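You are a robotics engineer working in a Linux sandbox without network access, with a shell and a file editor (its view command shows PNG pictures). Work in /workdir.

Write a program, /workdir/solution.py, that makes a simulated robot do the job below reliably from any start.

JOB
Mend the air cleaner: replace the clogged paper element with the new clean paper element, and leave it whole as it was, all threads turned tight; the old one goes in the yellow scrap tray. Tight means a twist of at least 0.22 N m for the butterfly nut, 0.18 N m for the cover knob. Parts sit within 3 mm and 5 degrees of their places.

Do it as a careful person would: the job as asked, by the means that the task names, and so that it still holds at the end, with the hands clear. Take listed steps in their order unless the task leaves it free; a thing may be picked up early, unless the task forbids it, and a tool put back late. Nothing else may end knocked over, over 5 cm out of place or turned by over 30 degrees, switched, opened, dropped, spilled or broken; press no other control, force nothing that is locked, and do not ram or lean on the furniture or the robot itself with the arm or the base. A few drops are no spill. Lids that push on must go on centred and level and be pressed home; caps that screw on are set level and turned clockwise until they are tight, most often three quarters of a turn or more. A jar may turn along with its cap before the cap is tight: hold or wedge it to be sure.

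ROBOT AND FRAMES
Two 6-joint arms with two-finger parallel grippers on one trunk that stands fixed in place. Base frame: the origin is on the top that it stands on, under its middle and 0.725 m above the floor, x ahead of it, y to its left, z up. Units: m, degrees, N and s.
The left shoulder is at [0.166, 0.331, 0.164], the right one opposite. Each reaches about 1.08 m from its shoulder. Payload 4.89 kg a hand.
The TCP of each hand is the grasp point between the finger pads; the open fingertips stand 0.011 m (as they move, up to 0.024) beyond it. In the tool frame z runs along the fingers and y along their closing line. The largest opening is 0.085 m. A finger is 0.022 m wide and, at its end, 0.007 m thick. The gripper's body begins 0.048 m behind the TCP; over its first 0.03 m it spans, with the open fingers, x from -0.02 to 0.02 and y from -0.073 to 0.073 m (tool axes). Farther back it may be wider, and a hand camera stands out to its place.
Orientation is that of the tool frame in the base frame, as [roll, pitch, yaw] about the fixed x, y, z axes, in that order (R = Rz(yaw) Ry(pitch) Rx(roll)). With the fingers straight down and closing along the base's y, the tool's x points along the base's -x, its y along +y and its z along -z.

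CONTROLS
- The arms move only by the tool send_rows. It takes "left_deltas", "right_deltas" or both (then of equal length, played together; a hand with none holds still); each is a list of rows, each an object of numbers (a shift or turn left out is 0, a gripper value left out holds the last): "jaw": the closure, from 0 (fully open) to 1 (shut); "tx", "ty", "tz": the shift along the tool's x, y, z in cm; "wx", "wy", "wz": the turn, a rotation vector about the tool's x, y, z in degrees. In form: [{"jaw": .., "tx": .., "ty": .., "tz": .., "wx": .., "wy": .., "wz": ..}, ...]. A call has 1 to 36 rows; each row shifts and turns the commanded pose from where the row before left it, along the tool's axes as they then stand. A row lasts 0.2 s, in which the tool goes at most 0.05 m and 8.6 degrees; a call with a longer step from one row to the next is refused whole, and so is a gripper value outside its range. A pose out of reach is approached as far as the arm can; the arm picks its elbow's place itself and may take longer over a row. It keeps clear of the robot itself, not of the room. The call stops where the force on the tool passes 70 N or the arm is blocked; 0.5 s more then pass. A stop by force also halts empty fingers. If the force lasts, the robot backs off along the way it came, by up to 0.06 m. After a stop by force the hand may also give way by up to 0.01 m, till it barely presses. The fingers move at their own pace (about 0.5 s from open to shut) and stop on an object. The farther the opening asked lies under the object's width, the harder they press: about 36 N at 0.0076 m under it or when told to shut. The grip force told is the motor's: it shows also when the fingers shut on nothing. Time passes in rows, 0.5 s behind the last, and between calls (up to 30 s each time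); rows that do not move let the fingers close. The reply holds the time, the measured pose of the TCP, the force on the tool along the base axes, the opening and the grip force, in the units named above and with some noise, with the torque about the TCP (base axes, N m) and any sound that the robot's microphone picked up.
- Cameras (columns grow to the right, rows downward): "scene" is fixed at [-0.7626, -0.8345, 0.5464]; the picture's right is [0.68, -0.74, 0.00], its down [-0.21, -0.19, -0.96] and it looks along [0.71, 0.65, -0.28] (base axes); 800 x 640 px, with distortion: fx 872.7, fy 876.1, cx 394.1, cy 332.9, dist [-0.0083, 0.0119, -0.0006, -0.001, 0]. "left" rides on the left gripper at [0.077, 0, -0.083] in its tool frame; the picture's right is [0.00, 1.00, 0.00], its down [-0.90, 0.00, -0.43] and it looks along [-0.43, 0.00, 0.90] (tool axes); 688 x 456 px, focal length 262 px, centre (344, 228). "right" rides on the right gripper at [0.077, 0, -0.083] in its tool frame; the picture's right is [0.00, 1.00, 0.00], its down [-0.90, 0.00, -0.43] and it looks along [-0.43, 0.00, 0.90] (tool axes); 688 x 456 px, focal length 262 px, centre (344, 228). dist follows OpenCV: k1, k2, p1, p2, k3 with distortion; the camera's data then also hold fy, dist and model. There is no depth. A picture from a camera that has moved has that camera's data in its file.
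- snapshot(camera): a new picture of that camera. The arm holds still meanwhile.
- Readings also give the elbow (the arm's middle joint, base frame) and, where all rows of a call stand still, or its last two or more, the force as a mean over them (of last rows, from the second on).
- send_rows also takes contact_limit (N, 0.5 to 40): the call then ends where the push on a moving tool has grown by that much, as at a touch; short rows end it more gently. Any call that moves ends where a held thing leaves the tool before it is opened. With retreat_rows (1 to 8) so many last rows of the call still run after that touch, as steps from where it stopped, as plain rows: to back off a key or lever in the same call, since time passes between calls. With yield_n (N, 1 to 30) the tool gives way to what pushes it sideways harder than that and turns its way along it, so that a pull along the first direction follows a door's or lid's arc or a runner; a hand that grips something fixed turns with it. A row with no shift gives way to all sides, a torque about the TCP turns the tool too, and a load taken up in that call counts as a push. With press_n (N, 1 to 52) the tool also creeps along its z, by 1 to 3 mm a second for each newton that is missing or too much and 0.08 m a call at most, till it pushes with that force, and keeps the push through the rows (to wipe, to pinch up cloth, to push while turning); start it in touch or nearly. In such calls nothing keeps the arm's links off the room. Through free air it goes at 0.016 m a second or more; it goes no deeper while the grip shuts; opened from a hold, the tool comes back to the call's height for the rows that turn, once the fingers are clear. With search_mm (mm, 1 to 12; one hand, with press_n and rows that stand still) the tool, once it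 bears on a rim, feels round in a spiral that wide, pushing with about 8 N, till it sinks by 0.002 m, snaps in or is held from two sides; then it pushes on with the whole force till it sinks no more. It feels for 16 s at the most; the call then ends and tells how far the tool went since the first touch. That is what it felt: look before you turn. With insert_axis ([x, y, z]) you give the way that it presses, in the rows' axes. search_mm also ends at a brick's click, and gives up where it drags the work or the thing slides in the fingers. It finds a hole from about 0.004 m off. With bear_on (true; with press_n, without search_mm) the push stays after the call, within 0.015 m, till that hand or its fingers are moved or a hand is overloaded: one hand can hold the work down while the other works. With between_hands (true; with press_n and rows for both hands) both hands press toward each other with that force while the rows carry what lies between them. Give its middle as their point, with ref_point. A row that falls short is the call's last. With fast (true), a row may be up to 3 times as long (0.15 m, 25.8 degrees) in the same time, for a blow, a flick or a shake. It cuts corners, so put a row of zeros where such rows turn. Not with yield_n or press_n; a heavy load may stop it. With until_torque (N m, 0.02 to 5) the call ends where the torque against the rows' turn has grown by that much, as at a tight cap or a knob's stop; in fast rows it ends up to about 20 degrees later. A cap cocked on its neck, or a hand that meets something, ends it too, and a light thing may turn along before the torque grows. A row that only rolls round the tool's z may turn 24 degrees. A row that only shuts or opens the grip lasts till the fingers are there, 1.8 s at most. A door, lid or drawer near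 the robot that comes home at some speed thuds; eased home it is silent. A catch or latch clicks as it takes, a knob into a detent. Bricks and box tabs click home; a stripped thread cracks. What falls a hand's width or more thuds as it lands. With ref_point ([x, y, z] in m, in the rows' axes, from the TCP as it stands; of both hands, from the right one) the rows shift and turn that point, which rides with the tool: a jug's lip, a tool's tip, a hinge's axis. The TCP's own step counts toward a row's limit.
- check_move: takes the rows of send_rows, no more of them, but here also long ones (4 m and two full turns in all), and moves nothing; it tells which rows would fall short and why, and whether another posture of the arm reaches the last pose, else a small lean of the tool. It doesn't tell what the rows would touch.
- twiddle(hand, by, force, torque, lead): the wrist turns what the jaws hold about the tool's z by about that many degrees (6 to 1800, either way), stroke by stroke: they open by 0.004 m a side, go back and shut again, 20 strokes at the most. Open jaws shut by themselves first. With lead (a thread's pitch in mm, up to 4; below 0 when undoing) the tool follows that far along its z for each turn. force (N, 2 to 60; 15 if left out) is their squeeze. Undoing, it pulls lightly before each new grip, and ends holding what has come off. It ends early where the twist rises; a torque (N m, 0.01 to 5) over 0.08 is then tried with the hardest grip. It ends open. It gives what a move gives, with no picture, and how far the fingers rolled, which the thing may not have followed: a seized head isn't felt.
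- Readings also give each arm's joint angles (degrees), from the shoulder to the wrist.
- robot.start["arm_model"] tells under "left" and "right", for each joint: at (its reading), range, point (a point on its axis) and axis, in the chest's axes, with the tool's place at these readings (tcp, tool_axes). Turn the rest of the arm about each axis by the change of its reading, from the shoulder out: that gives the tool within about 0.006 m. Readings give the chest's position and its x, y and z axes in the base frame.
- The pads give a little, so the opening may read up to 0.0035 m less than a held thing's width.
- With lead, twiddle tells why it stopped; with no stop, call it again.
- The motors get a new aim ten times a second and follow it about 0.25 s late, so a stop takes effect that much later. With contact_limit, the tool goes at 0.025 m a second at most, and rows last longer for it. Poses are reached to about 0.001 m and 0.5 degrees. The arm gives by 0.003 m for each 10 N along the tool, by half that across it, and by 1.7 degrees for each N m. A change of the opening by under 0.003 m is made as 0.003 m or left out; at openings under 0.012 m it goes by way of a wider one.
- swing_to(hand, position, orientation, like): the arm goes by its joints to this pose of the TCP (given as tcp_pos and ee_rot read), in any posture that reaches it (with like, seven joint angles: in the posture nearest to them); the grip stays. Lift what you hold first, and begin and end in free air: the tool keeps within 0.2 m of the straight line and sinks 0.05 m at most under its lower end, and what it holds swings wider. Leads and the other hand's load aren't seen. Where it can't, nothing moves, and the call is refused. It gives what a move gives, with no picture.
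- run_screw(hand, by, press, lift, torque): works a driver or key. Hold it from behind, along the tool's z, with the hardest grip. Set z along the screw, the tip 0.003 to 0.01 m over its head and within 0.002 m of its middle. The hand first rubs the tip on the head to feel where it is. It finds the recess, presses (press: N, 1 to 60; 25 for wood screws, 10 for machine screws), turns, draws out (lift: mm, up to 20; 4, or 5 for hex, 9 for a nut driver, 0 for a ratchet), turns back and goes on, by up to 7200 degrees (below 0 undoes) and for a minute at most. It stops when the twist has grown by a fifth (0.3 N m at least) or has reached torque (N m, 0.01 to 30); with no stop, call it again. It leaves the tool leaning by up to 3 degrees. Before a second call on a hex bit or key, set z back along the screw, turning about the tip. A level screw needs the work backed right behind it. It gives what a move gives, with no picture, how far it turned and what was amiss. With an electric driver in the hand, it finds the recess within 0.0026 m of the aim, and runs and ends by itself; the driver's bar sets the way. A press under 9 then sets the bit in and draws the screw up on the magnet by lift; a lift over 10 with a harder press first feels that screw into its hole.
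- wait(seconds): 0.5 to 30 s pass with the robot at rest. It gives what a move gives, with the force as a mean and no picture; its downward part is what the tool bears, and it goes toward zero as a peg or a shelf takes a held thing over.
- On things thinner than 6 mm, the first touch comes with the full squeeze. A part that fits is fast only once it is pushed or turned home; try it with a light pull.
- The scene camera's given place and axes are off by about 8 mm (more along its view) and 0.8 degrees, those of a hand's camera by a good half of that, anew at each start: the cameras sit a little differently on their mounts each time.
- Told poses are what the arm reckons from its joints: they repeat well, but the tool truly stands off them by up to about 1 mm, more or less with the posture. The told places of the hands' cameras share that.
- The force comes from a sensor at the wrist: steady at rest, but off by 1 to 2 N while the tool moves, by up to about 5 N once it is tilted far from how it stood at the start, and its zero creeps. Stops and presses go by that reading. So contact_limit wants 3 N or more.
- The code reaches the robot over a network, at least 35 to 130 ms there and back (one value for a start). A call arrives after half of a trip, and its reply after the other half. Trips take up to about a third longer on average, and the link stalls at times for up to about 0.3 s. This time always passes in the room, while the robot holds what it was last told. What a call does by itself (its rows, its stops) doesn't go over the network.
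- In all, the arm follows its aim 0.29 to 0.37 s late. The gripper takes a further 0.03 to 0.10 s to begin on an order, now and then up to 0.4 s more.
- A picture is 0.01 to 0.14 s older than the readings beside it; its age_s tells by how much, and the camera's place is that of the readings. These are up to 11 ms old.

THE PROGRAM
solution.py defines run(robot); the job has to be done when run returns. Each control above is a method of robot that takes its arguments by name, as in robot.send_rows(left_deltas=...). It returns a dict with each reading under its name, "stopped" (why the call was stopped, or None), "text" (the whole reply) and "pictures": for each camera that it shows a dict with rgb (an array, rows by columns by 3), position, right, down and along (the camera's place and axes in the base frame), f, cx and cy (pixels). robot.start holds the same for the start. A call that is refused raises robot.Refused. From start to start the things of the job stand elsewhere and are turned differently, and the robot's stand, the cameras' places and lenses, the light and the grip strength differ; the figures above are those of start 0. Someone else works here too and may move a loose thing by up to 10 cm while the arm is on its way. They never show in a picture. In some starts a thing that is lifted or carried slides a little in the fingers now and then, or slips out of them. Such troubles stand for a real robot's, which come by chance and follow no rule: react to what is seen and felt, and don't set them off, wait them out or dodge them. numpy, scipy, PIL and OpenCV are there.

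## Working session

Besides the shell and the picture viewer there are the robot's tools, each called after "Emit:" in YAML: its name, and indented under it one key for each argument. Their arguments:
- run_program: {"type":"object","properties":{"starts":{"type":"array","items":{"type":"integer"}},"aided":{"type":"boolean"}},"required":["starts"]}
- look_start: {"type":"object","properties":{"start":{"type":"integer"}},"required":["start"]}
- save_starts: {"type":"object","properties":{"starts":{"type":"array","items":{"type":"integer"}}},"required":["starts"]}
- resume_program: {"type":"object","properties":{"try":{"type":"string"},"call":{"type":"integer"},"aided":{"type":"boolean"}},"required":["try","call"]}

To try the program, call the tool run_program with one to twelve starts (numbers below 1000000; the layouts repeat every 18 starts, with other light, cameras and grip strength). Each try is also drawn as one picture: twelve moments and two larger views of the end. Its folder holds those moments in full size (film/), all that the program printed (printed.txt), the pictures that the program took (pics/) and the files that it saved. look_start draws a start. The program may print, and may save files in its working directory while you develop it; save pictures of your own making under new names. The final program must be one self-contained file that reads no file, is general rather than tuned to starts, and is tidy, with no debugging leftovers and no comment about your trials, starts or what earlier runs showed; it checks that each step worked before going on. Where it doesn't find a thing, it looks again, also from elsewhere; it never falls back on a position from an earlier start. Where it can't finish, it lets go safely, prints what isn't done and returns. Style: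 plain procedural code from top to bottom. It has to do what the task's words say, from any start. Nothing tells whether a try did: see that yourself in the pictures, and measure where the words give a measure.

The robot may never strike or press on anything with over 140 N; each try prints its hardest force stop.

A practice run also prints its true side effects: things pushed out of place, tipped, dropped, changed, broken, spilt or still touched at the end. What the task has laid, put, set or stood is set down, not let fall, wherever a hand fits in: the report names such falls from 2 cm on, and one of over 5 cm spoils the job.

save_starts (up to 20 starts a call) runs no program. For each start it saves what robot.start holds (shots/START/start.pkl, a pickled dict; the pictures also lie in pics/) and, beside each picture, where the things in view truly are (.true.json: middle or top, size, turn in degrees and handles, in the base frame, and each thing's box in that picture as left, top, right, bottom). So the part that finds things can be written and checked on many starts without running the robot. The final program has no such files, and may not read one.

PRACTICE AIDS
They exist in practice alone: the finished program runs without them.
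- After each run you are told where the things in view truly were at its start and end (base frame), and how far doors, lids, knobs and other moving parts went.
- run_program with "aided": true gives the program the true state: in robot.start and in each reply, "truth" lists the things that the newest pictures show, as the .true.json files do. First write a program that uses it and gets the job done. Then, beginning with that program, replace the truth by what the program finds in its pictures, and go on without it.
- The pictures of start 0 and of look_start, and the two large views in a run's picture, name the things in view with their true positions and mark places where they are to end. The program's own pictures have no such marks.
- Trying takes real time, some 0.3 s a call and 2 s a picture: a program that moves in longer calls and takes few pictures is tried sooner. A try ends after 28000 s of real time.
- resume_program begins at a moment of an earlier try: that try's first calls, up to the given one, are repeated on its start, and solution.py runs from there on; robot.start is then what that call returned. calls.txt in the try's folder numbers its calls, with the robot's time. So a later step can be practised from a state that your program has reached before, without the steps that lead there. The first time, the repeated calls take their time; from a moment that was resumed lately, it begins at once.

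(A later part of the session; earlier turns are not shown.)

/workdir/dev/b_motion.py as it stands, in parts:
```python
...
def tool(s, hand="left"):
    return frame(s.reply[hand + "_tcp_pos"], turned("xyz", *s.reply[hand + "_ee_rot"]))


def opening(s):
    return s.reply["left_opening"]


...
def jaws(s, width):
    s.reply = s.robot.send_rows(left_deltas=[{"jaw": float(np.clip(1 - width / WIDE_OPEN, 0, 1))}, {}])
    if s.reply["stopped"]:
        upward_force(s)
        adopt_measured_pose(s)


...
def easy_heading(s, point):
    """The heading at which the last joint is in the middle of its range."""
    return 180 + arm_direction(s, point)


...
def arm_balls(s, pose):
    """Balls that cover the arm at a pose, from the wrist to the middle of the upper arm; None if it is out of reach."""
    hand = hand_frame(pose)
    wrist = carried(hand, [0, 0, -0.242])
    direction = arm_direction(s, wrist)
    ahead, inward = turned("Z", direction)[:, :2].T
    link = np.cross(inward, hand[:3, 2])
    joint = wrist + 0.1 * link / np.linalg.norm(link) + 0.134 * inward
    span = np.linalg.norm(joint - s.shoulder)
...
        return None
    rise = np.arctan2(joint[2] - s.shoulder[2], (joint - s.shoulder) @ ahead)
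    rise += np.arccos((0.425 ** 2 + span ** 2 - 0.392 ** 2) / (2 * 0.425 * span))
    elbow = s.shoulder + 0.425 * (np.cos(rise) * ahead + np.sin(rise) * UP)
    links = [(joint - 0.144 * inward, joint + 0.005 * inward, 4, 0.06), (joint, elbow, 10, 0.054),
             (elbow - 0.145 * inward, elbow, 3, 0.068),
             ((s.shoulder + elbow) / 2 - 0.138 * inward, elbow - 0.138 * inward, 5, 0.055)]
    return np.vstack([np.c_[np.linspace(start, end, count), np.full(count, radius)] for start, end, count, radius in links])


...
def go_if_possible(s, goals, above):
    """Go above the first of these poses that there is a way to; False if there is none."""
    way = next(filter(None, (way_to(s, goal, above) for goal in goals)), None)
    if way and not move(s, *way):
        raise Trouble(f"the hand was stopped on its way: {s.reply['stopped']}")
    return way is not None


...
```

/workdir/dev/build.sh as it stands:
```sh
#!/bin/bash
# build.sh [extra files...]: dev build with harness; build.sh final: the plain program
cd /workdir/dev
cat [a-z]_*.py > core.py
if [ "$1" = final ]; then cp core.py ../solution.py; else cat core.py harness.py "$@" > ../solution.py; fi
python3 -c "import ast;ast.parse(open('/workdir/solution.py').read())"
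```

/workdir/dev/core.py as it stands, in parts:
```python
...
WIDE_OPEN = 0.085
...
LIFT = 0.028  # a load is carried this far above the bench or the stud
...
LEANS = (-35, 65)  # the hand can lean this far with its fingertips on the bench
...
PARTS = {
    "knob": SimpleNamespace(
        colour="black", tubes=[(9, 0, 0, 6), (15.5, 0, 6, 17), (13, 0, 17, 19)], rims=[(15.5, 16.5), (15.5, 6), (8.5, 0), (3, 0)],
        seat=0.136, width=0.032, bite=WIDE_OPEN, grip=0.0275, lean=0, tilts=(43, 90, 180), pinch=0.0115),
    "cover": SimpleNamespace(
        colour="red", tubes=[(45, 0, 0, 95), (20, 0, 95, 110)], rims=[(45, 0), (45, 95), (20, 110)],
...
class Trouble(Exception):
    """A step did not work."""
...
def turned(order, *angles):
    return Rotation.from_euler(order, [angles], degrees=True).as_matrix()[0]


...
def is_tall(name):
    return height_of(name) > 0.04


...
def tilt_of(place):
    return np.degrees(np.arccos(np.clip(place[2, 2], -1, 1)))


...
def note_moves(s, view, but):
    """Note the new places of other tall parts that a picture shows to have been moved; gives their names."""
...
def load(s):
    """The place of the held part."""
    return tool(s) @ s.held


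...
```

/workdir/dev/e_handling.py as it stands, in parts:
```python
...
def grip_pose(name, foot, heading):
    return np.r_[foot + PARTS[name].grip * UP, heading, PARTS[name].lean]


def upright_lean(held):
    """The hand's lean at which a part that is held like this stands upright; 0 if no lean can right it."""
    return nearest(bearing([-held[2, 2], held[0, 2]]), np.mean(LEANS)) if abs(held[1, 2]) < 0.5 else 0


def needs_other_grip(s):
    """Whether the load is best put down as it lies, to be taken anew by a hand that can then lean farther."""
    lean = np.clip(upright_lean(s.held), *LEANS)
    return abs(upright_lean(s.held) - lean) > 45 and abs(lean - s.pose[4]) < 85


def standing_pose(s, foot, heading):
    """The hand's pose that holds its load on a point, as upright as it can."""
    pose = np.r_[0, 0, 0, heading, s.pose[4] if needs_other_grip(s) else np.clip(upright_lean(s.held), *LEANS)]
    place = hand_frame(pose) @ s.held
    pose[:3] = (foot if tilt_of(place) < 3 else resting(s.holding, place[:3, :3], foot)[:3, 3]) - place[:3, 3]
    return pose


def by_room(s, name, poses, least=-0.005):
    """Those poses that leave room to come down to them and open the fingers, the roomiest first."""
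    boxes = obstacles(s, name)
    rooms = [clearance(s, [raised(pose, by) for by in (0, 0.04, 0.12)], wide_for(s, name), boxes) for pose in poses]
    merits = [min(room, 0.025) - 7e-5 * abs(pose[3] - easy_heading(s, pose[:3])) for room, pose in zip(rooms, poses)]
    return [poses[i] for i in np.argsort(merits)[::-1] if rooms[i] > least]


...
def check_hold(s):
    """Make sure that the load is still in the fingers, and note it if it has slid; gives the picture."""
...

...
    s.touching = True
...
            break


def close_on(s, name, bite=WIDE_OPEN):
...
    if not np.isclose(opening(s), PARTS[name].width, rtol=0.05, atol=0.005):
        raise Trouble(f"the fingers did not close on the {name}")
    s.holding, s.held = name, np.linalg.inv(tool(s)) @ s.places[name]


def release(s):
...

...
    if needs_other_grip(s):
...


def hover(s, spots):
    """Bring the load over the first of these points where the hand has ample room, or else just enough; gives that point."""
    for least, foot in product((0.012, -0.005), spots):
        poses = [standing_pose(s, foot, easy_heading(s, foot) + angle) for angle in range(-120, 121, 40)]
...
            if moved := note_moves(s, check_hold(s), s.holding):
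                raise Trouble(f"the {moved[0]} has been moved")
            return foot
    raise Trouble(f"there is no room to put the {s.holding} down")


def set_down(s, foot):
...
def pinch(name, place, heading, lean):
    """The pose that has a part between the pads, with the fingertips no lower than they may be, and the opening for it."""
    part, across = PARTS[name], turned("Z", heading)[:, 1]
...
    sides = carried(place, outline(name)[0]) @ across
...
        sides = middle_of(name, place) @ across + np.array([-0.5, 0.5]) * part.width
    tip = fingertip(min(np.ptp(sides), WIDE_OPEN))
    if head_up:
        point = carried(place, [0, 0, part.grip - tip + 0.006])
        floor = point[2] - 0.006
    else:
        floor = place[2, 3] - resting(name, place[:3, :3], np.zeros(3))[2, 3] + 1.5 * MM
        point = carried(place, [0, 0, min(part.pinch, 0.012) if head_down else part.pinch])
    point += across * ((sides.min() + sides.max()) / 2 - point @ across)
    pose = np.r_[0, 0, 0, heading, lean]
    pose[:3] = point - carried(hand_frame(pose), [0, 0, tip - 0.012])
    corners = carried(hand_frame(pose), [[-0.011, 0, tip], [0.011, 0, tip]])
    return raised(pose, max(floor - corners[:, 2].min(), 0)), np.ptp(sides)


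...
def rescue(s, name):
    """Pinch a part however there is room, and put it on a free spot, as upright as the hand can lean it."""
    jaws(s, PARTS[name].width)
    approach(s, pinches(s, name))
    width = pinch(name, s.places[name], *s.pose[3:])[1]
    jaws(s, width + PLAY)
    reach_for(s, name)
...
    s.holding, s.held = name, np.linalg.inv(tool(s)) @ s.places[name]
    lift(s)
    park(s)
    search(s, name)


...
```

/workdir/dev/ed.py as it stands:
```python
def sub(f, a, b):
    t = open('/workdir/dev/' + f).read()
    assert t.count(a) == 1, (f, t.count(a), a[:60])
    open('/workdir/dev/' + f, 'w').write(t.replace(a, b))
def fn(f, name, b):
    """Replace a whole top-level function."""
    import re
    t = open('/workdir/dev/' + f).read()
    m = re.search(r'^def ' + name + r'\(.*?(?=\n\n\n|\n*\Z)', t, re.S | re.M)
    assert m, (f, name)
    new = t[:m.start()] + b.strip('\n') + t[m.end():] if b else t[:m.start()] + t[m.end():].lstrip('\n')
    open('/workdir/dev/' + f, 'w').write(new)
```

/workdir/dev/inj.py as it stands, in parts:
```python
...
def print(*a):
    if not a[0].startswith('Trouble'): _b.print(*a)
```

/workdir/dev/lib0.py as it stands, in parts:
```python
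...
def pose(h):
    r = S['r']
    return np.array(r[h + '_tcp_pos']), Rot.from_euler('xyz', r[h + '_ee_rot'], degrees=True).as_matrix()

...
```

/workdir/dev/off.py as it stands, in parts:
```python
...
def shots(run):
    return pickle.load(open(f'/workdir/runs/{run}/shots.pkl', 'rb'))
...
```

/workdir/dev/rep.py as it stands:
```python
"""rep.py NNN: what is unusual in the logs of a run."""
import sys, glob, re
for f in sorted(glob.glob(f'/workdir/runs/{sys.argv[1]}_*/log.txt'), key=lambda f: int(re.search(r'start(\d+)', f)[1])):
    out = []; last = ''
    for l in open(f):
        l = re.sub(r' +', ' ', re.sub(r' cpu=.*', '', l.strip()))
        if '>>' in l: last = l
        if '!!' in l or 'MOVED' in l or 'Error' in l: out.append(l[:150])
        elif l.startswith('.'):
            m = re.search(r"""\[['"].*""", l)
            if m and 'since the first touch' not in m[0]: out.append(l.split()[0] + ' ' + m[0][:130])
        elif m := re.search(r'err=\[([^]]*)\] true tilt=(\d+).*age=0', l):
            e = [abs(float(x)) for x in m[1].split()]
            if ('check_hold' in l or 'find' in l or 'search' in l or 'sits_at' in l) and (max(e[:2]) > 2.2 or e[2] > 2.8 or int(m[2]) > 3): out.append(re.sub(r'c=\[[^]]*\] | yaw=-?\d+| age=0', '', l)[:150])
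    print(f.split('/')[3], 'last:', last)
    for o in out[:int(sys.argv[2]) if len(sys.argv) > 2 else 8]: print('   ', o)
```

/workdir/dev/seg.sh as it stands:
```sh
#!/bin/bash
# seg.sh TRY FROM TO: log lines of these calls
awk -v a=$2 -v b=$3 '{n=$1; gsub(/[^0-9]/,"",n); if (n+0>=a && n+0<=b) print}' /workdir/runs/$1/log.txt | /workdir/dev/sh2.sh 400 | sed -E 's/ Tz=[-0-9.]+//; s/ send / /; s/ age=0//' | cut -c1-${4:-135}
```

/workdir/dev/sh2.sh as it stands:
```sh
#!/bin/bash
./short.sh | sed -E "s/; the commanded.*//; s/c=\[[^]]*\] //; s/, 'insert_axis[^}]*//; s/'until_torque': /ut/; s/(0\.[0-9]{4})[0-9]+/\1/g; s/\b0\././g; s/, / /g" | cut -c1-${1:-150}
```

```bash
cd /workdir/dev; python3 - <<'E'
from ed import *
sub('b_motion.py','''    span = np.linalg.norm(joint - s.shoulder)
    if (wrist - s.shoulder) @ ahead < 0.18 or not 0.16 < span < 0.805 or abs(pose[3] - 180 - direction) > 150 or joint[2] < 0.08:
        return None
''','''    span = np.linalg.norm(joint - s.shoulder)
    wrist_folded = np.linalg.norm(link) < 0.7 or abs(pose[3] - 180 - direction) > 150
    if wrist_folded or (wrist - s.shoulder) @ ahead < 0.18 or not 0.16 < span < 0.805 or joint[2] < 0.08:
        return None
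''')
sub('e_handling.py','''    if name != "nut" and (head_up or is_tall(name) and abs(across @ place[:3, 2]) < 0.1):
''','''    if name != "nut" and (head_up or is_tall(name) and not head_down and abs(across @ place[:3, 2]) < 0.1):
''')
sub('e_handling.py','''    part, across, head_up = PARTS[name], turned("Z", heading)[:, 1], tilt_of(place) < 30
''','''    part, across = PARTS[name], turned("Z", heading)[:, 1]
    head_up, head_down = tilt_of(place) < 30, tilt_of(place) > 160
''')
sub('e_handling.py','part.pinch if tilt_of(place) < 150 else min(part.pinch, 0.012)','min(part.pinch, 0.012) if head_down else part.pinch')
fn('e_handling.py','close_on','''
def squeeze(s, width, bite):
    """Close the fingers on a part; a light grip is taken in steps, and no farther than till the part is held."""
    s.touching = True
    for spare in (0.007, 0.0035, 0) if bite < WIDE_OPEN else [0]:
        jaws(s, width - bite + spare)
        if s.reply["left_finger_force"] > 10:
            break


def close_on(s, name, bite=WIDE_OPEN):
    squeeze(s, PARTS[name].width, bite)
    if not np.isclose(opening(s), PARTS[name].width, rtol=0.05, atol=0.005):
        raise Trouble(f"the fingers did not close on the {name}")
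    s.holding, s.held = name, np.linalg.inv(tool(s)) @ s.places[name]
''')
sub('e_handling.py','''    s.touching = True
    jaws(s, width - PARTS[name].bite)
''','''    squeeze(s, width, PARTS[name].bite)
''')
fn('e_handling.py','hover','''
def can_be_retaken(s, foot, pose, least):
    """Whether there will be room for the next grip on the load, once it has been put down in this pose."""
    grip = grip_pose(s.holding, foot, pose[3])
    if needs_other_grip(s):
        grip = np.r_[pose[:4], LEANS[int(upright_lean(s.held) < 0)]]
    return bool(by_room(SimpleNamespace(**{**vars(s), "holding": None}), s.holding, [grip], least))


def hover(s, spots):
    """Bring the load over the first of these points where the hand has ample room, or else just enough; gives that point."""
    for least, foot in product((0.012, -0.005), spots):
        poses = [standing_pose(s, foot, easy_heading(s, foot) + angle) for angle in range(-120, 121, 40)]
        poses = [pose for pose in by_room(s, s.holding, poses, least) if can_be_retaken(s, foot, pose, least)]
        if go_if_possible(s, poses[:4], LIFT):
            if moved := note_moves(s, check_hold(s), s.holding):
                raise Trouble(f"the {moved[0]} has been moved")
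            return foot
    raise Trouble(f"there is no room to put the {s.holding} down")
''')
E
./build.sh; grep -n "jaw 0.01[67]\|jaw 0.06[45]" ../runs/031_start4[13]/log.txt | cut -c1-170
```

```text
../runs/031_start41/log.txt:129:    .137 t=219.7 jaw 0.0645  p=[0.1605, 0.0198, 0.0879] y=123.1 F=[0.0, -0.2, -0.2] Tz=0.0 o=0.0644 g=0.0  
../runs/031_start41/log.txt:141:    .152 t=248.3 jaw 0.0641  p=[0.4203, -0.1188, 0.1207] y=135.5 F=[-0.2, -0.3, 0.7] Tz=0.04 o=0.0644 g=0.1  
../runs/031_start41/log.txt:303:    .316 t=513.7 jaw 0.0650  p=[0.0185, 0.1197, 0.069] y=108.5 F=[0.3, 0.3, 1.1] Tz=0.0 o=0.0705 g=26.8  
../runs/031_start41/log.txt:357:    .372 t=636.6 jaw 0.0650  p=[0.0992, -0.2402, 0.0387] y=180.0 F=[-1.0, 0.3, 1.7] Tz=0.01 o=0.0644 g=1.8  
../runs/031_start41/log.txt:395:    .410 t=703.9 jaw 0.0170  p=[0.2192, 0.081, 0.0259] y=151.2 F=[-0.7, 0.3, 0.1] Tz=-0.01 o=0.0199 g=16.5  
../runs/031_start41/log.txt:510:    .523 t=948.8 jaw 0.0645  p=[0.0192, 0.1196, 0.1947] y=108.3 F=[-1.3, 0.2, -0.8] Tz=0.0 o=0.0652 g=0.1  
../runs/031_start41/log.txt:523:    .537 t=977.9 jaw 0.0641  p=[0.0193, 0.1199, 0.1452] y=108.3 F=[-1.2, 0.6, 0.0] Tz=0.02 o=0.0644 g=0.0  
../runs/031_start43/log.txt:129:    .137 t=210.7 jaw 0.0645  p=[0.319, -0.1602, 0.0872] y=166.4 F=[0.7, 0.5, 0.2] Tz=-0.02 o=0.0643 g=0.1  
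../runs/031_start43/log.txt:141:    .152 t=241.9 jaw 0.0641  p=[0.4192, -0.0804, 0.1192] y=138.6 F=[1.1, 0.0, 0.5] Tz=-0.02 o=0.0643 g=0.1  
../runs/031_start43/log.txt:303:    .316 t=515.3 jaw 0.0650  p=[0.0201, 0.1198, 0.0687] y=108.6 F=[0.1, 0.1, 0.3] Tz=-0.01 o=0.0707 g=18.7  
../runs/031_start43/log.txt:356:    .371 t=614.1 jaw 0.0650  p=[0.2207, -0.0801, 0.0393] y=122.8 F=[0.8, -1.2, 1.8] Tz=-0.03 o=0.0656 g=1.3  
../runs/031_start43/log.txt:395:    .410 t=712.1 jaw 0.0170  p=[0.1003, -0.1597, 0.0251] y=107.1 F=[0.2, -0.2, -0.3] Tz=-0.01 o=0.0204 g=10.0  
../runs/031_start43/log.txt:509:    .522 t=950.6 jaw 0.0645  p=[0.02, 0.1198, 0.195] y=108.5 F=[0.9, 0.1, -0.2] Tz=-0.02 o=0.0653 g=0.0  
```

```bash
cd /workdir/dev; python3 - <<'E'
from ed import *
fn('e_handling.py','squeeze','')
sub('e_handling.py','''    squeeze(s, PARTS[name].width, bite)
''','''    s.touching = True
    jaws(s, PARTS[name].width - bite)
''')
sub('e_handling.py','''    squeeze(s, width, PARTS[name].bite)
''','''    s.touching = True
    for spare in (0.007, 0.0035, 0):  # a light grip goes no farther than till the part is held
        if s.reply["left_finger_force"] < 10:
            jaws(s, width - PARTS[name].bite + spare)
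''')
E
./build.sh; grep -n "def close_on" -A8 core.py; grep -n "def rescue" -A18 core.py
```

```text
1130:def close_on(s, name, bite=WIDE_OPEN):
1131-    s.touching = True
1132-    jaws(s, PARTS[name].width - bite)
1133-    if not np.isclose(opening(s), PARTS[name].width, rtol=0.05, atol=0.005):
1134-        raise Trouble(f"the fingers did not close on the {name}")
1135-    s.holding, s.held = name, np.linalg.inv(tool(s)) @ s.places[name]
1136-
1137-
1138-def release(s):
1290:def rescue(s, name):
1291-    """Pinch a part however there is room, and put it on a free spot, as upright as the hand can lean it."""
1292-    jaws(s, PARTS[name].width)
1293-    approach(s, pinches(s, name))
1294-    width = pinch(name, s.places[name], *s.pose[3:])[1]
1295-    jaws(s, width + PLAY)
1296-    reach_for(s, name)
1297-    s.touching = True
1298-    for spare in (0.007, 0.0035, 0):  # a light grip goes no farther than till the part is held
1299-        if s.reply["left_finger_force"] < 10:
1300-            jaws(s, width - PARTS[name].bite + spare)
1301-    s.holding, s.held = name, np.linalg.inv(tool(s)) @ s.places[name]
1302-    lift(s)
1303-    park(s)
1304-    search(s, name)
1305-
1306-
1307-def tall_neighbours(s, name):
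1308-    """The tall parts that stand loose beside a part and can be taken away, the nearest first."""
```

Emit:
run_program:
  starts: [54,55,56,57,58,59,60,61,62,63,65,66]

```text
start 54: the program ran to its end; ended at 1266 s after 695 calls; force stops 0; side effects: none; picture: runs/034_start54/film.png
truly, at the start (base frame, m): clean paper element middle [0.191, 0.065, 0.026], turned 109.0 degrees; cleaner cover middle [0.02, 0.12, 0.081], turned -90.0 degrees; cover knob middle [0.02, 0.12, 0.146], turned -90.0 degrees; air cleaner leaflet middle [0.371, 0.224, 0.133], turned -91.0 degrees
truly, at the end (base frame, m): cleaner cover middle [0.02, 0.119, 0.081], turned -89.0 degrees; clogged paper element middle [0.182, -0.167, 0.03], turned -84.0 degrees; air scrap top [0.181, -0.168, 0.004], turned 24.0 degrees; air cleaner leaflet middle [0.371, 0.224, 0.133], turned -91.0 degrees; yellow scrap tray middle [0.181, -0.168, 0.015], turned 24.0 degrees
Trouble: the fingers did not close on the lid
Trouble: the lid is no longer in the fingers
The air cleaner is mended.

start 55: the program ran to its end; ended at 1339 s after 760 calls; force stops 0; side effects: none; picture: runs/034_start55/film.png
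truly, at the start (base frame, m): clean paper element middle [0.185, 0.173, 0.026], turned 133.0 degrees; cleaner cover middle [0.02, 0.12, 0.081], turned -90.0 degrees; cover knob middle [0.02, 0.12, 0.146], turned -90.0 degrees; yellow scrap tray middle [0.17, -0.27, 0.015], turned -90.0 degrees
truly, at the end (base frame, m): cleaner cover middle [0.02, 0.12, 0.081], turned -82.0 degrees; cover knob middle [0.02, 0.12, 0.146], turned -140.0 degrees; clogged paper element middle [0.171, -0.273, 0.03], turned -43.0 degrees; air scrap top [0.17, -0.27, 0.004], turned -90.0 degrees; air cleaner leaflet middle [0.399, 0.197, 0.133], turned -100.0 degrees
Trouble: the cover is no longer in the fingers
Trouble: the knob is no longer in the fingers
Trouble: the fingers did not close on the knob
Trouble: the knob is no longer in the fingers
The air cleaner is mended.

start 56: the program ran to its end; ended at 1125 s after 635 calls; force stops 0; side effects: none; picture: runs/034_start56/film.png
truly, at the start (base frame, m): clean paper element middle [0.118, -0.015, 0.026], turned 137.0 degrees; cleaner cover middle [0.07, 0.12, 0.081], turned -90.0 degrees; cover knob middle [0.07, 0.12, 0.146], turned -90.0 degrees; air scrap top [0.22, -0.27, 0.004], turned -90.0 degrees; air cleaner leaflet middle [0.426, 0.207, 0.133], turned -88.0 degrees
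truly, at the end (base frame, m): cleaner cover middle [0.07, 0.121, 0.081], turned -90.0 degrees; cover knob middle [0.07, 0.12, 0.146], turned 175.0 degrees; clogged paper element middle [0.221, -0.27, 0.03], turned -54.0 degrees; air scrap top [0.22, -0.27, 0.004], turned -90.0 degrees; air cleaner leaflet middle [0.426, 0.207, 0.133], turned -88.0 degrees
The air cleaner is mended.

start 57: the program ran to its end; ended at 1205 s after 721 calls; force stops 1, the hardest at 70 N; side effects: none; picture: runs/034_start57/film.png
truly, at the start (base frame, m): clean paper element middle [0.274, -0.058, 0.026], turned -104.0 degrees; cleaner cover middle [0.02, 0.12, 0.081], turned -90.0 degrees; cover knob middle [0.02, 0.12, 0.146], turned -90.0 degrees; air cleaner leaflet middle [0.358, 0.28, 0.133], turned -101.0 degrees
truly, at the end (base frame, m): cleaner cover middle [0.02, 0.121, 0.081], turned -90.0 degrees; cover knob middle [0.02, 0.12, 0.146], turned -105.0 degrees; clogged paper element middle [0.168, -0.27, 0.03], turned -53.0 degrees; air scrap top [0.17, -0.27, 0.004], turned -90.0 degrees; air cleaner leaflet middle [0.358, 0.28, 0.133], turned -101.0 degrees
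Trouble: the lid could not be lifted
Trouble: the old element is not where it should be
The air cleaner is mended.

start 58: the program ran to its end; ended at 1133 s after 638 calls; force stops 0; side effects: none; picture: runs/034_start58/film.png
truly, at the start (base frame, m): clean paper element middle [0.139, 0.001, 0.026], turned 58.0 degrees; cleaner cover middle [0.02, 0.12, 0.081], turned -90.0 degrees; cover knob middle [0.02, 0.12, 0.146], turned -90.0 degrees; air scrap top [0.196, -0.179, 0.004], turned -146.0 degrees; air cleaner leaflet middle [0.38, 0.252, 0.133], turned -101.0 degrees
truly, at the end (base frame, m): cleaner cover middle [0.021, 0.12, 0.081], turned -88.0 degrees; cover knob middle [0.02, 0.12, 0.146], turned -118.0 degrees; clogged paper element middle [0.198, -0.178, 0.03], turned -82.0 degrees; air scrap top [0.196, -0.179, 0.004], turned -146.0 degrees; air cleaner leaflet middle [0.38, 0.252, 0.133], turned -101.0 degrees; yellow scrap tray middle [0.196, -0.179, 0.015], turned -146.0 degrees
The air cleaner is mended.

start 59: the program ran to its end; ended at 1116 s after 638 calls; force stops 0; side effects: none; picture: runs/034_start59/film.png
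truly, at the start (base frame, m): clean paper element middle [0.152, 0.108, 0.026], turned 61.0 degrees; cleaner cover middle [0.02, 0.12, 0.081], turned -90.0 degrees; cover knob middle [0.02, 0.12, 0.146], turned -90.0 degrees; air scrap top [0.232, -0.165, 0.004], turned -92.0 degrees
truly, at the end (base frame, m): cleaner cover middle [0.02, 0.121, 0.081], turned -89.0 degrees; cover knob middle [0.02, 0.12, 0.146], turned -132.0 degrees; clogged paper element middle [0.234, -0.165, 0.03], turned -40.0 degrees; air scrap top [0.232, -0.165, 0.004], turned -92.0 degrees; air cleaner leaflet middle [0.372, 0.238, 0.133], turned -88.0 degrees; yellow scrap tray middle [0.232, -0.165, 0.015], turned -92.0 degrees
The air cleaner is mended.

start 60: the program ran to its end; ended at 1126 s after 639 calls; force stops 0; side effects: none; picture: runs/034_start60/film.png
truly, at the start (base frame, m): clean paper element middle [0.136, -0.1, 0.026], turned 109.0 degrees; cleaner cover middle [0.07, 0.12, 0.081], turned -90.0 degrees; cover knob middle [0.07, 0.12, 0.146], turned -90.0 degrees; air cleaner leaflet middle [0.442, 0.204, 0.133], turned -97.0 degrees
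truly, at the end (base frame, m): cover knob middle [0.07, 0.12, 0.146], turned 168.0 degrees; clogged paper element middle [0.221, -0.269, 0.03], turned -55.0 degrees; air scrap top [0.22, -0.27, 0.004], turned -90.0 degrees; air cleaner leaflet middle [0.442, 0.204, 0.133], turned -97.0 degrees
The air cleaner is mended.

start 61: the program ran to its end; ended at 74 s after 50 calls; force stops 0; side effects: none; picture: runs/034_start61/film.png
truly, at the start (base frame, m): clean paper element middle [0.102, -0.09, 0.026], turned 180.0 degrees; cleaner cover middle [0.02, 0.12, 0.081], turned -90.0 degrees; cover knob middle [0.02, 0.12, 0.146], turned -90.0 degrees; air scrap top [0.17, -0.27, 0.004], turned -90.0 degrees; air cleaner leaflet middle [0.238, 0.238, 0.133], turned -93.0 degrees
truly, at the end (base frame, m): clean paper element middle [0.102, -0.09, 0.026], turned 180.0 degrees; cleaner cover middle [0.02, 0.12, 0.081], turned -90.0 degrees; cover knob middle [0.02, 0.12, 0.146], turned -90.0 degrees; air scrap top [0.17, -0.27, 0.004], turned -90.0 degrees; air cleaner leaflet middle [0.238, 0.238, 0.133], turned -93.0 degrees
Trouble: the cover does not show well enough to measure from
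Stopped: the cover does not show well enough to measure from.
Not done: take off the knob, take off the cover, take off the nut, take off the seal, take off the lid, take off the foam, throw out the old element, put on the new element, put on the foam, put on the lid, put on the seal, put on the nut, put on the cover, put on the knob, throw out the old element

start 62: the program ran to its end; ended at 1144 s after 637 calls; force stops 0; side effects: none; picture: runs/034_start62/film.png
truly, at the start (base frame, m): clean paper element middle [0.237, -0.055, 0.026], turned -171.0 degrees; cleaner cover middle [0.07, 0.12, 0.081], turned -90.0 degrees; cover knob middle [0.07, 0.12, 0.146], turned -90.0 degrees; air cleaner leaflet middle [0.412, 0.274, 0.133], turned -94.0 degrees
truly, at the end (base frame, m): cleaner cover middle [0.07, 0.121, 0.081], turned -90.0 degrees; cover knob middle [0.07, 0.12, 0.146], turned -178.0 degrees; clogged paper element middle [0.221, -0.27, 0.03], turned -55.0 degrees; air scrap top [0.22, -0.27, 0.004], turned -90.0 degrees; air cleaner leaflet middle [0.412, 0.274, 0.133], turned -94.0 degrees
The air cleaner is mended.

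start 63: the program ran to its end; ended at 1226 s after 698 calls; force stops 0; side effects: none; picture: runs/034_start63/film.png
truly, at the start (base frame, m): clean paper element middle [0.122, -0.025, 0.026], turned -77.0 degrees; cleaner cover middle [0.07, 0.12, 0.081], turned -90.0 degrees; cover knob middle [0.07, 0.12, 0.146], turned -90.0 degrees; air scrap top [0.22, -0.27, 0.004], turned -90.0 degrees; air cleaner leaflet middle [0.418, 0.177, 0.133], turned -91.0 degrees
truly, at the end (base frame, m): clogged paper element middle [0.22, -0.271, 0.03], turned -55.0 degrees; air scrap top [0.22, -0.27, 0.004], turned -90.0 degrees; air cleaner leaflet middle [0.418, 0.177, 0.133], turned -91.0 degrees
Trouble: the lid is no longer in the fingers
Trouble: the cover is not where it should be
The air cleaner is mended.

start 65: the program ran to its end; ended at 1126 s after 635 calls; force stops 0; side effects: none; picture: runs/034_start65/film.png
truly, at the start (base frame, m): clean paper element middle [0.181, 0.013, 0.026], turned 9.0 degrees; cleaner cover middle [0.02, 0.12, 0.081], turned -90.0 degrees; cover knob middle [0.02, 0.12, 0.146], turned -90.0 degrees; air scrap top [0.17, -0.27, 0.004], turned -90.0 degrees; air cleaner leaflet middle [0.368, 0.275, 0.133], turned -100.0 degrees
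truly, at the end (base frame, m): cleaner cover middle [0.021, 0.12, 0.081], turned -89.0 degrees; clogged paper element middle [0.172, -0.271, 0.03], turned -49.0 degrees; air cleaner leaflet middle [0.368, 0.275, 0.133], turned -100.0 degrees
The air cleaner is mended.

start 66: the program ran to its end; ended at 1227 s after 691 calls; force stops 1, the hardest at 70 N; side effects: none; picture: runs/034_start66/film.png
truly, at the start (base frame, m): clean paper element middle [0.146, 0.005, 0.026], turned -143.0 degrees; cleaner cover middle [0.02, 0.12, 0.081], turned -90.0 degrees; cover knob middle [0.02, 0.12, 0.146], turned -90.0 degrees
truly, at the end (base frame, m): cleaner cover middle [0.02, 0.121, 0.081], turned -88.0 degrees; cover knob middle [0.02, 0.12, 0.146], turned -126.0 degrees; clogged paper element middle [0.182, -0.169, 0.03], turned -84.0 degrees; air scrap top [0.181, -0.17, 0.004], turned -160.0 degrees; air cleaner leaflet middle [0.352, 0.17, 0.133], turned -91.0 degrees; yellow scrap tray middle [0.181, -0.17, 0.015], turned -160.0 degrees
Trouble: the nut could not be lifted
The air cleaner is mended.
```

```bash
cd /workdir/dev; python3 rep.py 034 7; python3 - <<'E'
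import pickle,cv2,numpy as np
sh=pickle.load(open('/workdir/runs/034_start61/shots.pkl','rb'))
ims=[cv2.resize(cv2.imdecode(x['pic']['rgb'],1)[...,::-1],(459,304),interpolation=cv2.INTER_AREA) for x in sh]
print([x['n'] for x in sh]); print(sh[7]['state']['places'])
sel=[ims[i] for i in (0,2,4,6,7,8,9)]+[ims[0]*0]*2
cv2.imwrite('/tmp/m.png',np.vstack([np.hstack(sel[i:i+3]) for i in (0,3,6)]))
E
```

```text
034_start54 last: [689] >> throw_out old element
    [391] !! put_on lid: Trouble('the fingers did not close on the lid')
    .422 ['heard: thud']
    [423] !! check_hold None: Trouble('the lid is no longer in the fingers')
034_start55 last: [754] >> throw_out old element
    [149] !! check_hold None: Trouble('the cover is no longer in the fingers')
    [584] !! check_hold None: Trouble('the knob is no longer in the fingers')
    [611] !! put_on knob: Trouble('the fingers did not close on the knob')
    [636] !! find knob: Trouble('the knob is not where it should be')
    [644] !! check_hold None: Trouble('the knob is no longer in the fingers')
034_start56 last: [629] >> throw_out old element
034_start57 last: [700] >> throw_out old element
    [299] !! take_off lid: Trouble('the lid could not be lifted')
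    [676] !! find old element: Trouble('the old element is not where it should be')
034_start58 last: [632] >> throw_out old element
034_start59 last: [632] >> throw_out old element
034_start60 last: [633] >> throw_out old element
034_start61 last: 
    [26] !! calibrate None: Trouble('the cover does not show well enough to measure from')
    [50] !! calibrate None: Trouble('the cover does not show well enough to measure from')
034_start62 last: [631] >> throw_out old element
034_start63 last: [692] >> throw_out old element
    [300] !! check_hold None: Trouble('the lid is no longer in the fingers')
    [565] !! find cover: Trouble('the cover is not where it should be')
034_start65 last: [629] >> throw_out old element
034_start66 last: [685] >> throw_out old element
    [263] !! take_off nut: Trouble('the nut could not be lifted')
    [264] !! check_hold None: Trouble('the nut is no longer in the fingers')
[4, 6, 8, 10, 12, 14, 17, 20, 23, 26, 28, 30, 32, 34, 36, 38, 41, 44, 47, 50]
{'cover': array([[ 9.99999999e-01,  3.92472225e-05,  0.00000000e+00,
         1.71755395e-02],
       [-3.92472225e-05,  9.99999999e-01,  0.00000000e+00,
         1.29070494e-01],
       [ 0.00000000e+00,  0.00000000e+00,  1.00000000e+00,
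         2.60000000e-02],
       [ 0.00000000e+00,  0.00000000e+00,  0.00000000e+00,
         1.00000000e+00]]), 'new element': array([[ 1.00000000e+00,  1.32148652e-05,  0.00000000e+00,
         9.54952091e-02],
       [-1.32148652e-05,  1.00000000e+00,  0.00000000e+00,
        -9.59829687e-02],
       [ 0.00000000e+00,  0.00000000e+00,  1.00000000e+00,
         7.63278329e-17],
       [ 0.00000000e+00,  0.00000000e+00,  0.00000000e+00,
         1.00000000e+00]])}
```

View /tmp/m.png

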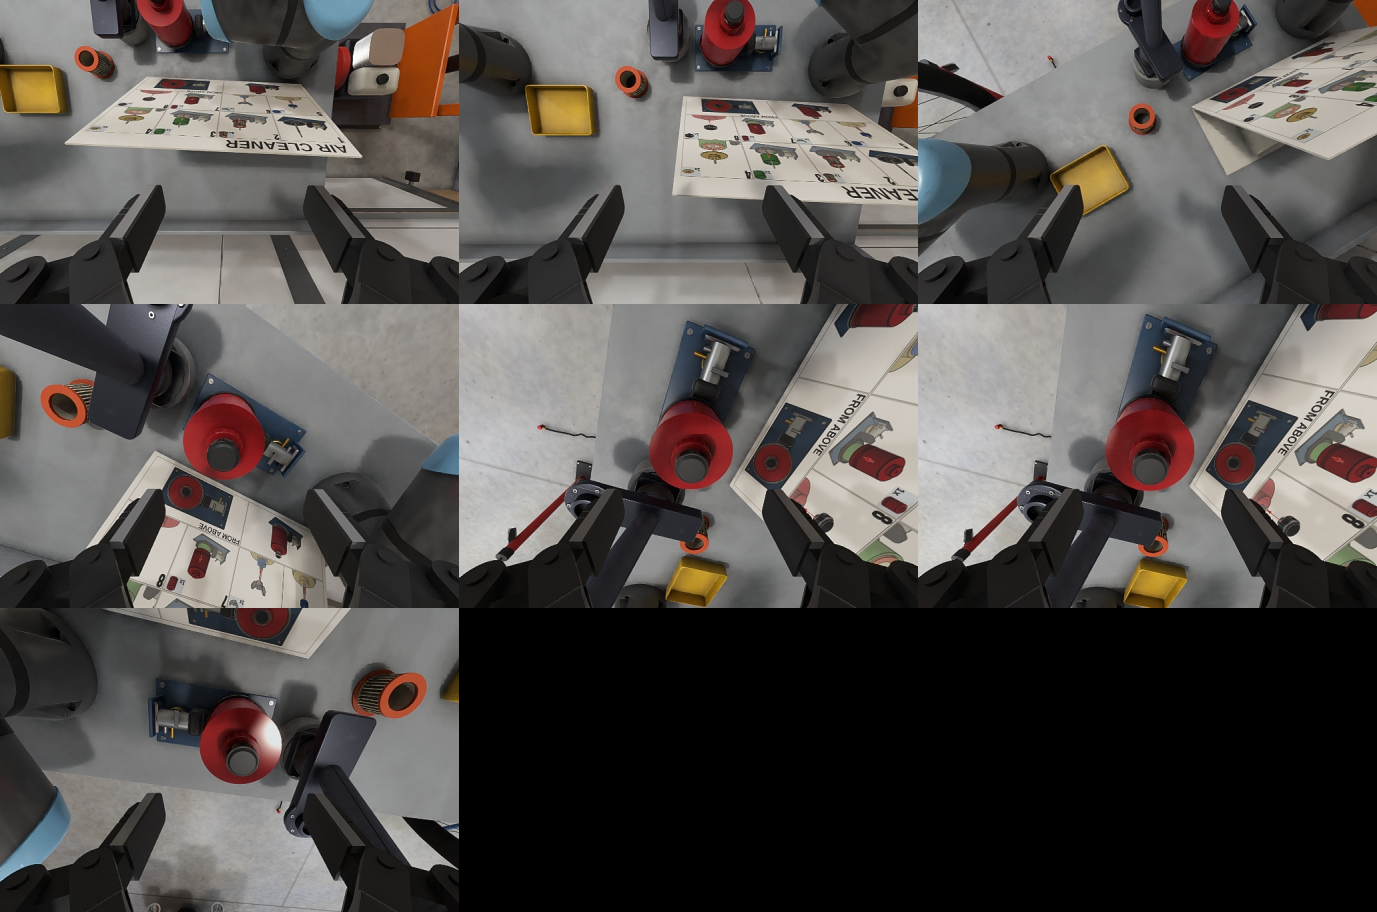

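```bash
cd /workdir/dev; cat off.py; cat > t15.py <<'E'
import sys
from off import *
E
./seg.sh 034_start57 294 312 170; ./seg.sh 034_start66 254 268 170
```

```text
"""Offline helpers: rebuild views from a try's shots.pkl."""
import sys, pickle, glob, time; sys.path.insert(0, '/workdir/dev')
from core import *
import core
np.set_printoptions(precision=4, suppress=True, linewidth=200)
NAMES = {'knob': 'cover knob', 'cover': 'cleaner cover', 'nut': 'butterfly nut', 'seal': 'rubber seal', 'lid': 'element lid', 'foam': 'foam sleeve', 'old element': 'clogged paper element', 'new element': 'clean paper element'}
def shots(run):
    return pickle.load(open(f'/workdir/runs/{run}/shots.pkl', 'rb'))
def view_of(sh):
    p = dict(sh['pic']); p['rgb'] = cv2.imdecode(p['rgb'], 1)
    s = SimpleNamespace(**pickle.loads(pickle.dumps(sh['state']))); s.reply = sh['reply']
    if not hasattr(s, 'floors'): s.floors = {'p': s.fixtures['base plate'][0], 't': box(s.tray[:3, 3], TRAY / 2, s.tray[:3, :3])} if 'base plate' in s.fixtures else {}
    s.robot = SimpleNamespace(snapshot=lambda camera: {'pictures': {'left': p}})
    return s, look(s)
def true_of(sh, name):
    return next((x for x in sh['truth'] if x['name'] == NAMES[name]), None)
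def draw(view, items, crop=None, zoom=3):
    im = cv2.resize(np.uint8(np.clip(view.rgb, 0, 1) ** 0.7 * 255), None, fx=zoom, fy=zoom, interpolation=cv2.INTER_CUBIC)
    for (name, place), col in zip(items, [(255, 255, 0), (0, 255, 255), (255, 0, 255)] * 9):
        for p in visible_edges(view, name, place)[1]: cv2.circle(im, tuple(int(round(v)) for v in (p + .5) * zoom - .5), 1, col, -1)
    if crop is not None:
        c = (project(view, items[0][1][:3, 3]) * zoom).astype(int); im = cv2.getRectSubPix(im, (crop, crop), tuple(map(float, c)))
    return im
def sheet(ims, cols):
    ims = ims + [ims[0] * 0] * (-len(ims) % cols)
    cv2.imwrite('/tmp/m.png', np.vstack([np.hstack(ims[i:i + cols]) for i in range(0, len(ims), cols)])[..., ::-1])
[294] sits_at lid -> .0001 tilt=.0 yaw=0
 .296 p=[.02 .1202 .1647] y=108.5 F=[-.1 .0 .3] o=.0524 g=.0 
 .297 {cl6} p=[.0199 .1202 .1063] y=108.5 F=[.3 .4 .5] o=.0524 g=.1 
 .298 jaw .0000 p=[.0199 .1204 .1065] y=108.5 F=[.6 -.1 .8] o=.0271 g=32.8 
 .299 {cl20} p=[.0194 .1202 .1068] y=108.1 F=[3.7 .9 .2] o=.0271 g=33.1 STOP the force on the tool passed its limit at 70 N (the readings 
[299] !! take_off lid: Trouble('the lid could not be lifted')
[300] check_hold lid -> .5765 tilt=.4 yaw=-0 held=[ .2 -.2 28.5]
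[300] >> take_off lid
 .301 {cl20} p=[.019 .1209 .2015] y=108.3 F=[.1 -.3 -.4] o=.0271 g=33.0 
[302] check_hold lid -> .7076 tilt=.1 yaw=-0 held=[ .2 -.2 28.5]
 .304 p=[.1797 -.001 .0569] y=83.8 F=[-.1 .1 .0] o=.0271 g=32.9 
[305] check_hold lid -> .73 tilt=.4 yaw=-25 held=[ .2 -.2 28.5]
 .306 p=[.1806 .0004 .0561] y=83.8 F=[.8 .0 .1] o=.0271 g=32.8 
 .307 {cl5} p=[.1806 .0001 .0281] y=83.8 F=[.0 .1 .4] o=.0271 g=32.9 
 .308 jaw .0521 p=[.1807 .0001 .0281] y=83.8 F=[.3 .4 1.1] o=.0524 g=.0 
 .309 p=[.1806 .0003 .0879] y=83.8 F=[.5 -.3 .3] o=.0524 g=.0 
[310] find lid -> tilt=.0 yaw=-25
[310] take_off lid -> tilt=.0 yaw=-25
[310] >> take_off foam
 .311 jaw .0850 p=[.1806 .0003 .0879] y=83.8 F=[.8 .0 .3] o=.0852 g=.1 
 .254 wait p=[.0202 .1207 .1306] y=-171.3 F=[8.0 -.3 -9.4] o=.0157 g=31.5 
 .255 p=[.0202 .1206 .1306] y=-171.3 F=[7.2 3.3 1.4] o=.0157 g=32.1 
 .256 jaw .0520 p=[.0202 .1207 .1305] y=-171.2 F=[.2 .2 .8] o=.0519 g=.0 
 .257 spin p=[.0185 .1191 .1306] y=8.5 F=[.4 .3 .0] o=.0519 g=.0 
 .258 wait p=[.0185 .1191 .1305] y=8.6 F=[.1 .0 .0] o=.0519 g=.0 
 .259 jaw .0000 p=[.0184 .1201 .131] y=8.6 F=[.1 3.4 .6] o=.0157 g=31.7 
 .260 spin p=[.02 .1205 .1313] y=-171.2 F=[5.2 2.0 .1] o=.0157 g=31.8 
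 .261 p=[.0187 .1201 .135] y=-171.4 F=[-.6 .5 .6] o=.0159 g=.2 
 .262 wait p=[.0186 .1201 .1386] y=-171.4 F=[-1.3 3.8 10.5] o=.0049 g=31.6 
[262] unscrew nut -> tilt=.9 yaw=166 held=[ .6 -.7 26.9]
 .263 {cl20} p=[.0186 .1202 .1386] y=-171.4 F=[.3 -.2 -1.3] o=.0049 g=32.0 STOP touch
[263] !! take_off nut: Trouble('the nut could not be lifted')
[264] !! check_hold None: Trouble('the nut is no longer in the fingers')
 .265 jaw .0520 p=[.0187 .12 .1387] y=-171.4 F=[-.1 .2 .0] o=.0525 g=.1 
 .266 p=[.0188 .12 .2609] y=-171.4 F=[.5 .1 .0] o=.0525 g=.0 
 .268 p=[.0179 .121 .1773] y=108.1 F=[-.1 .3 .5] o=.0525 g=.1 
```

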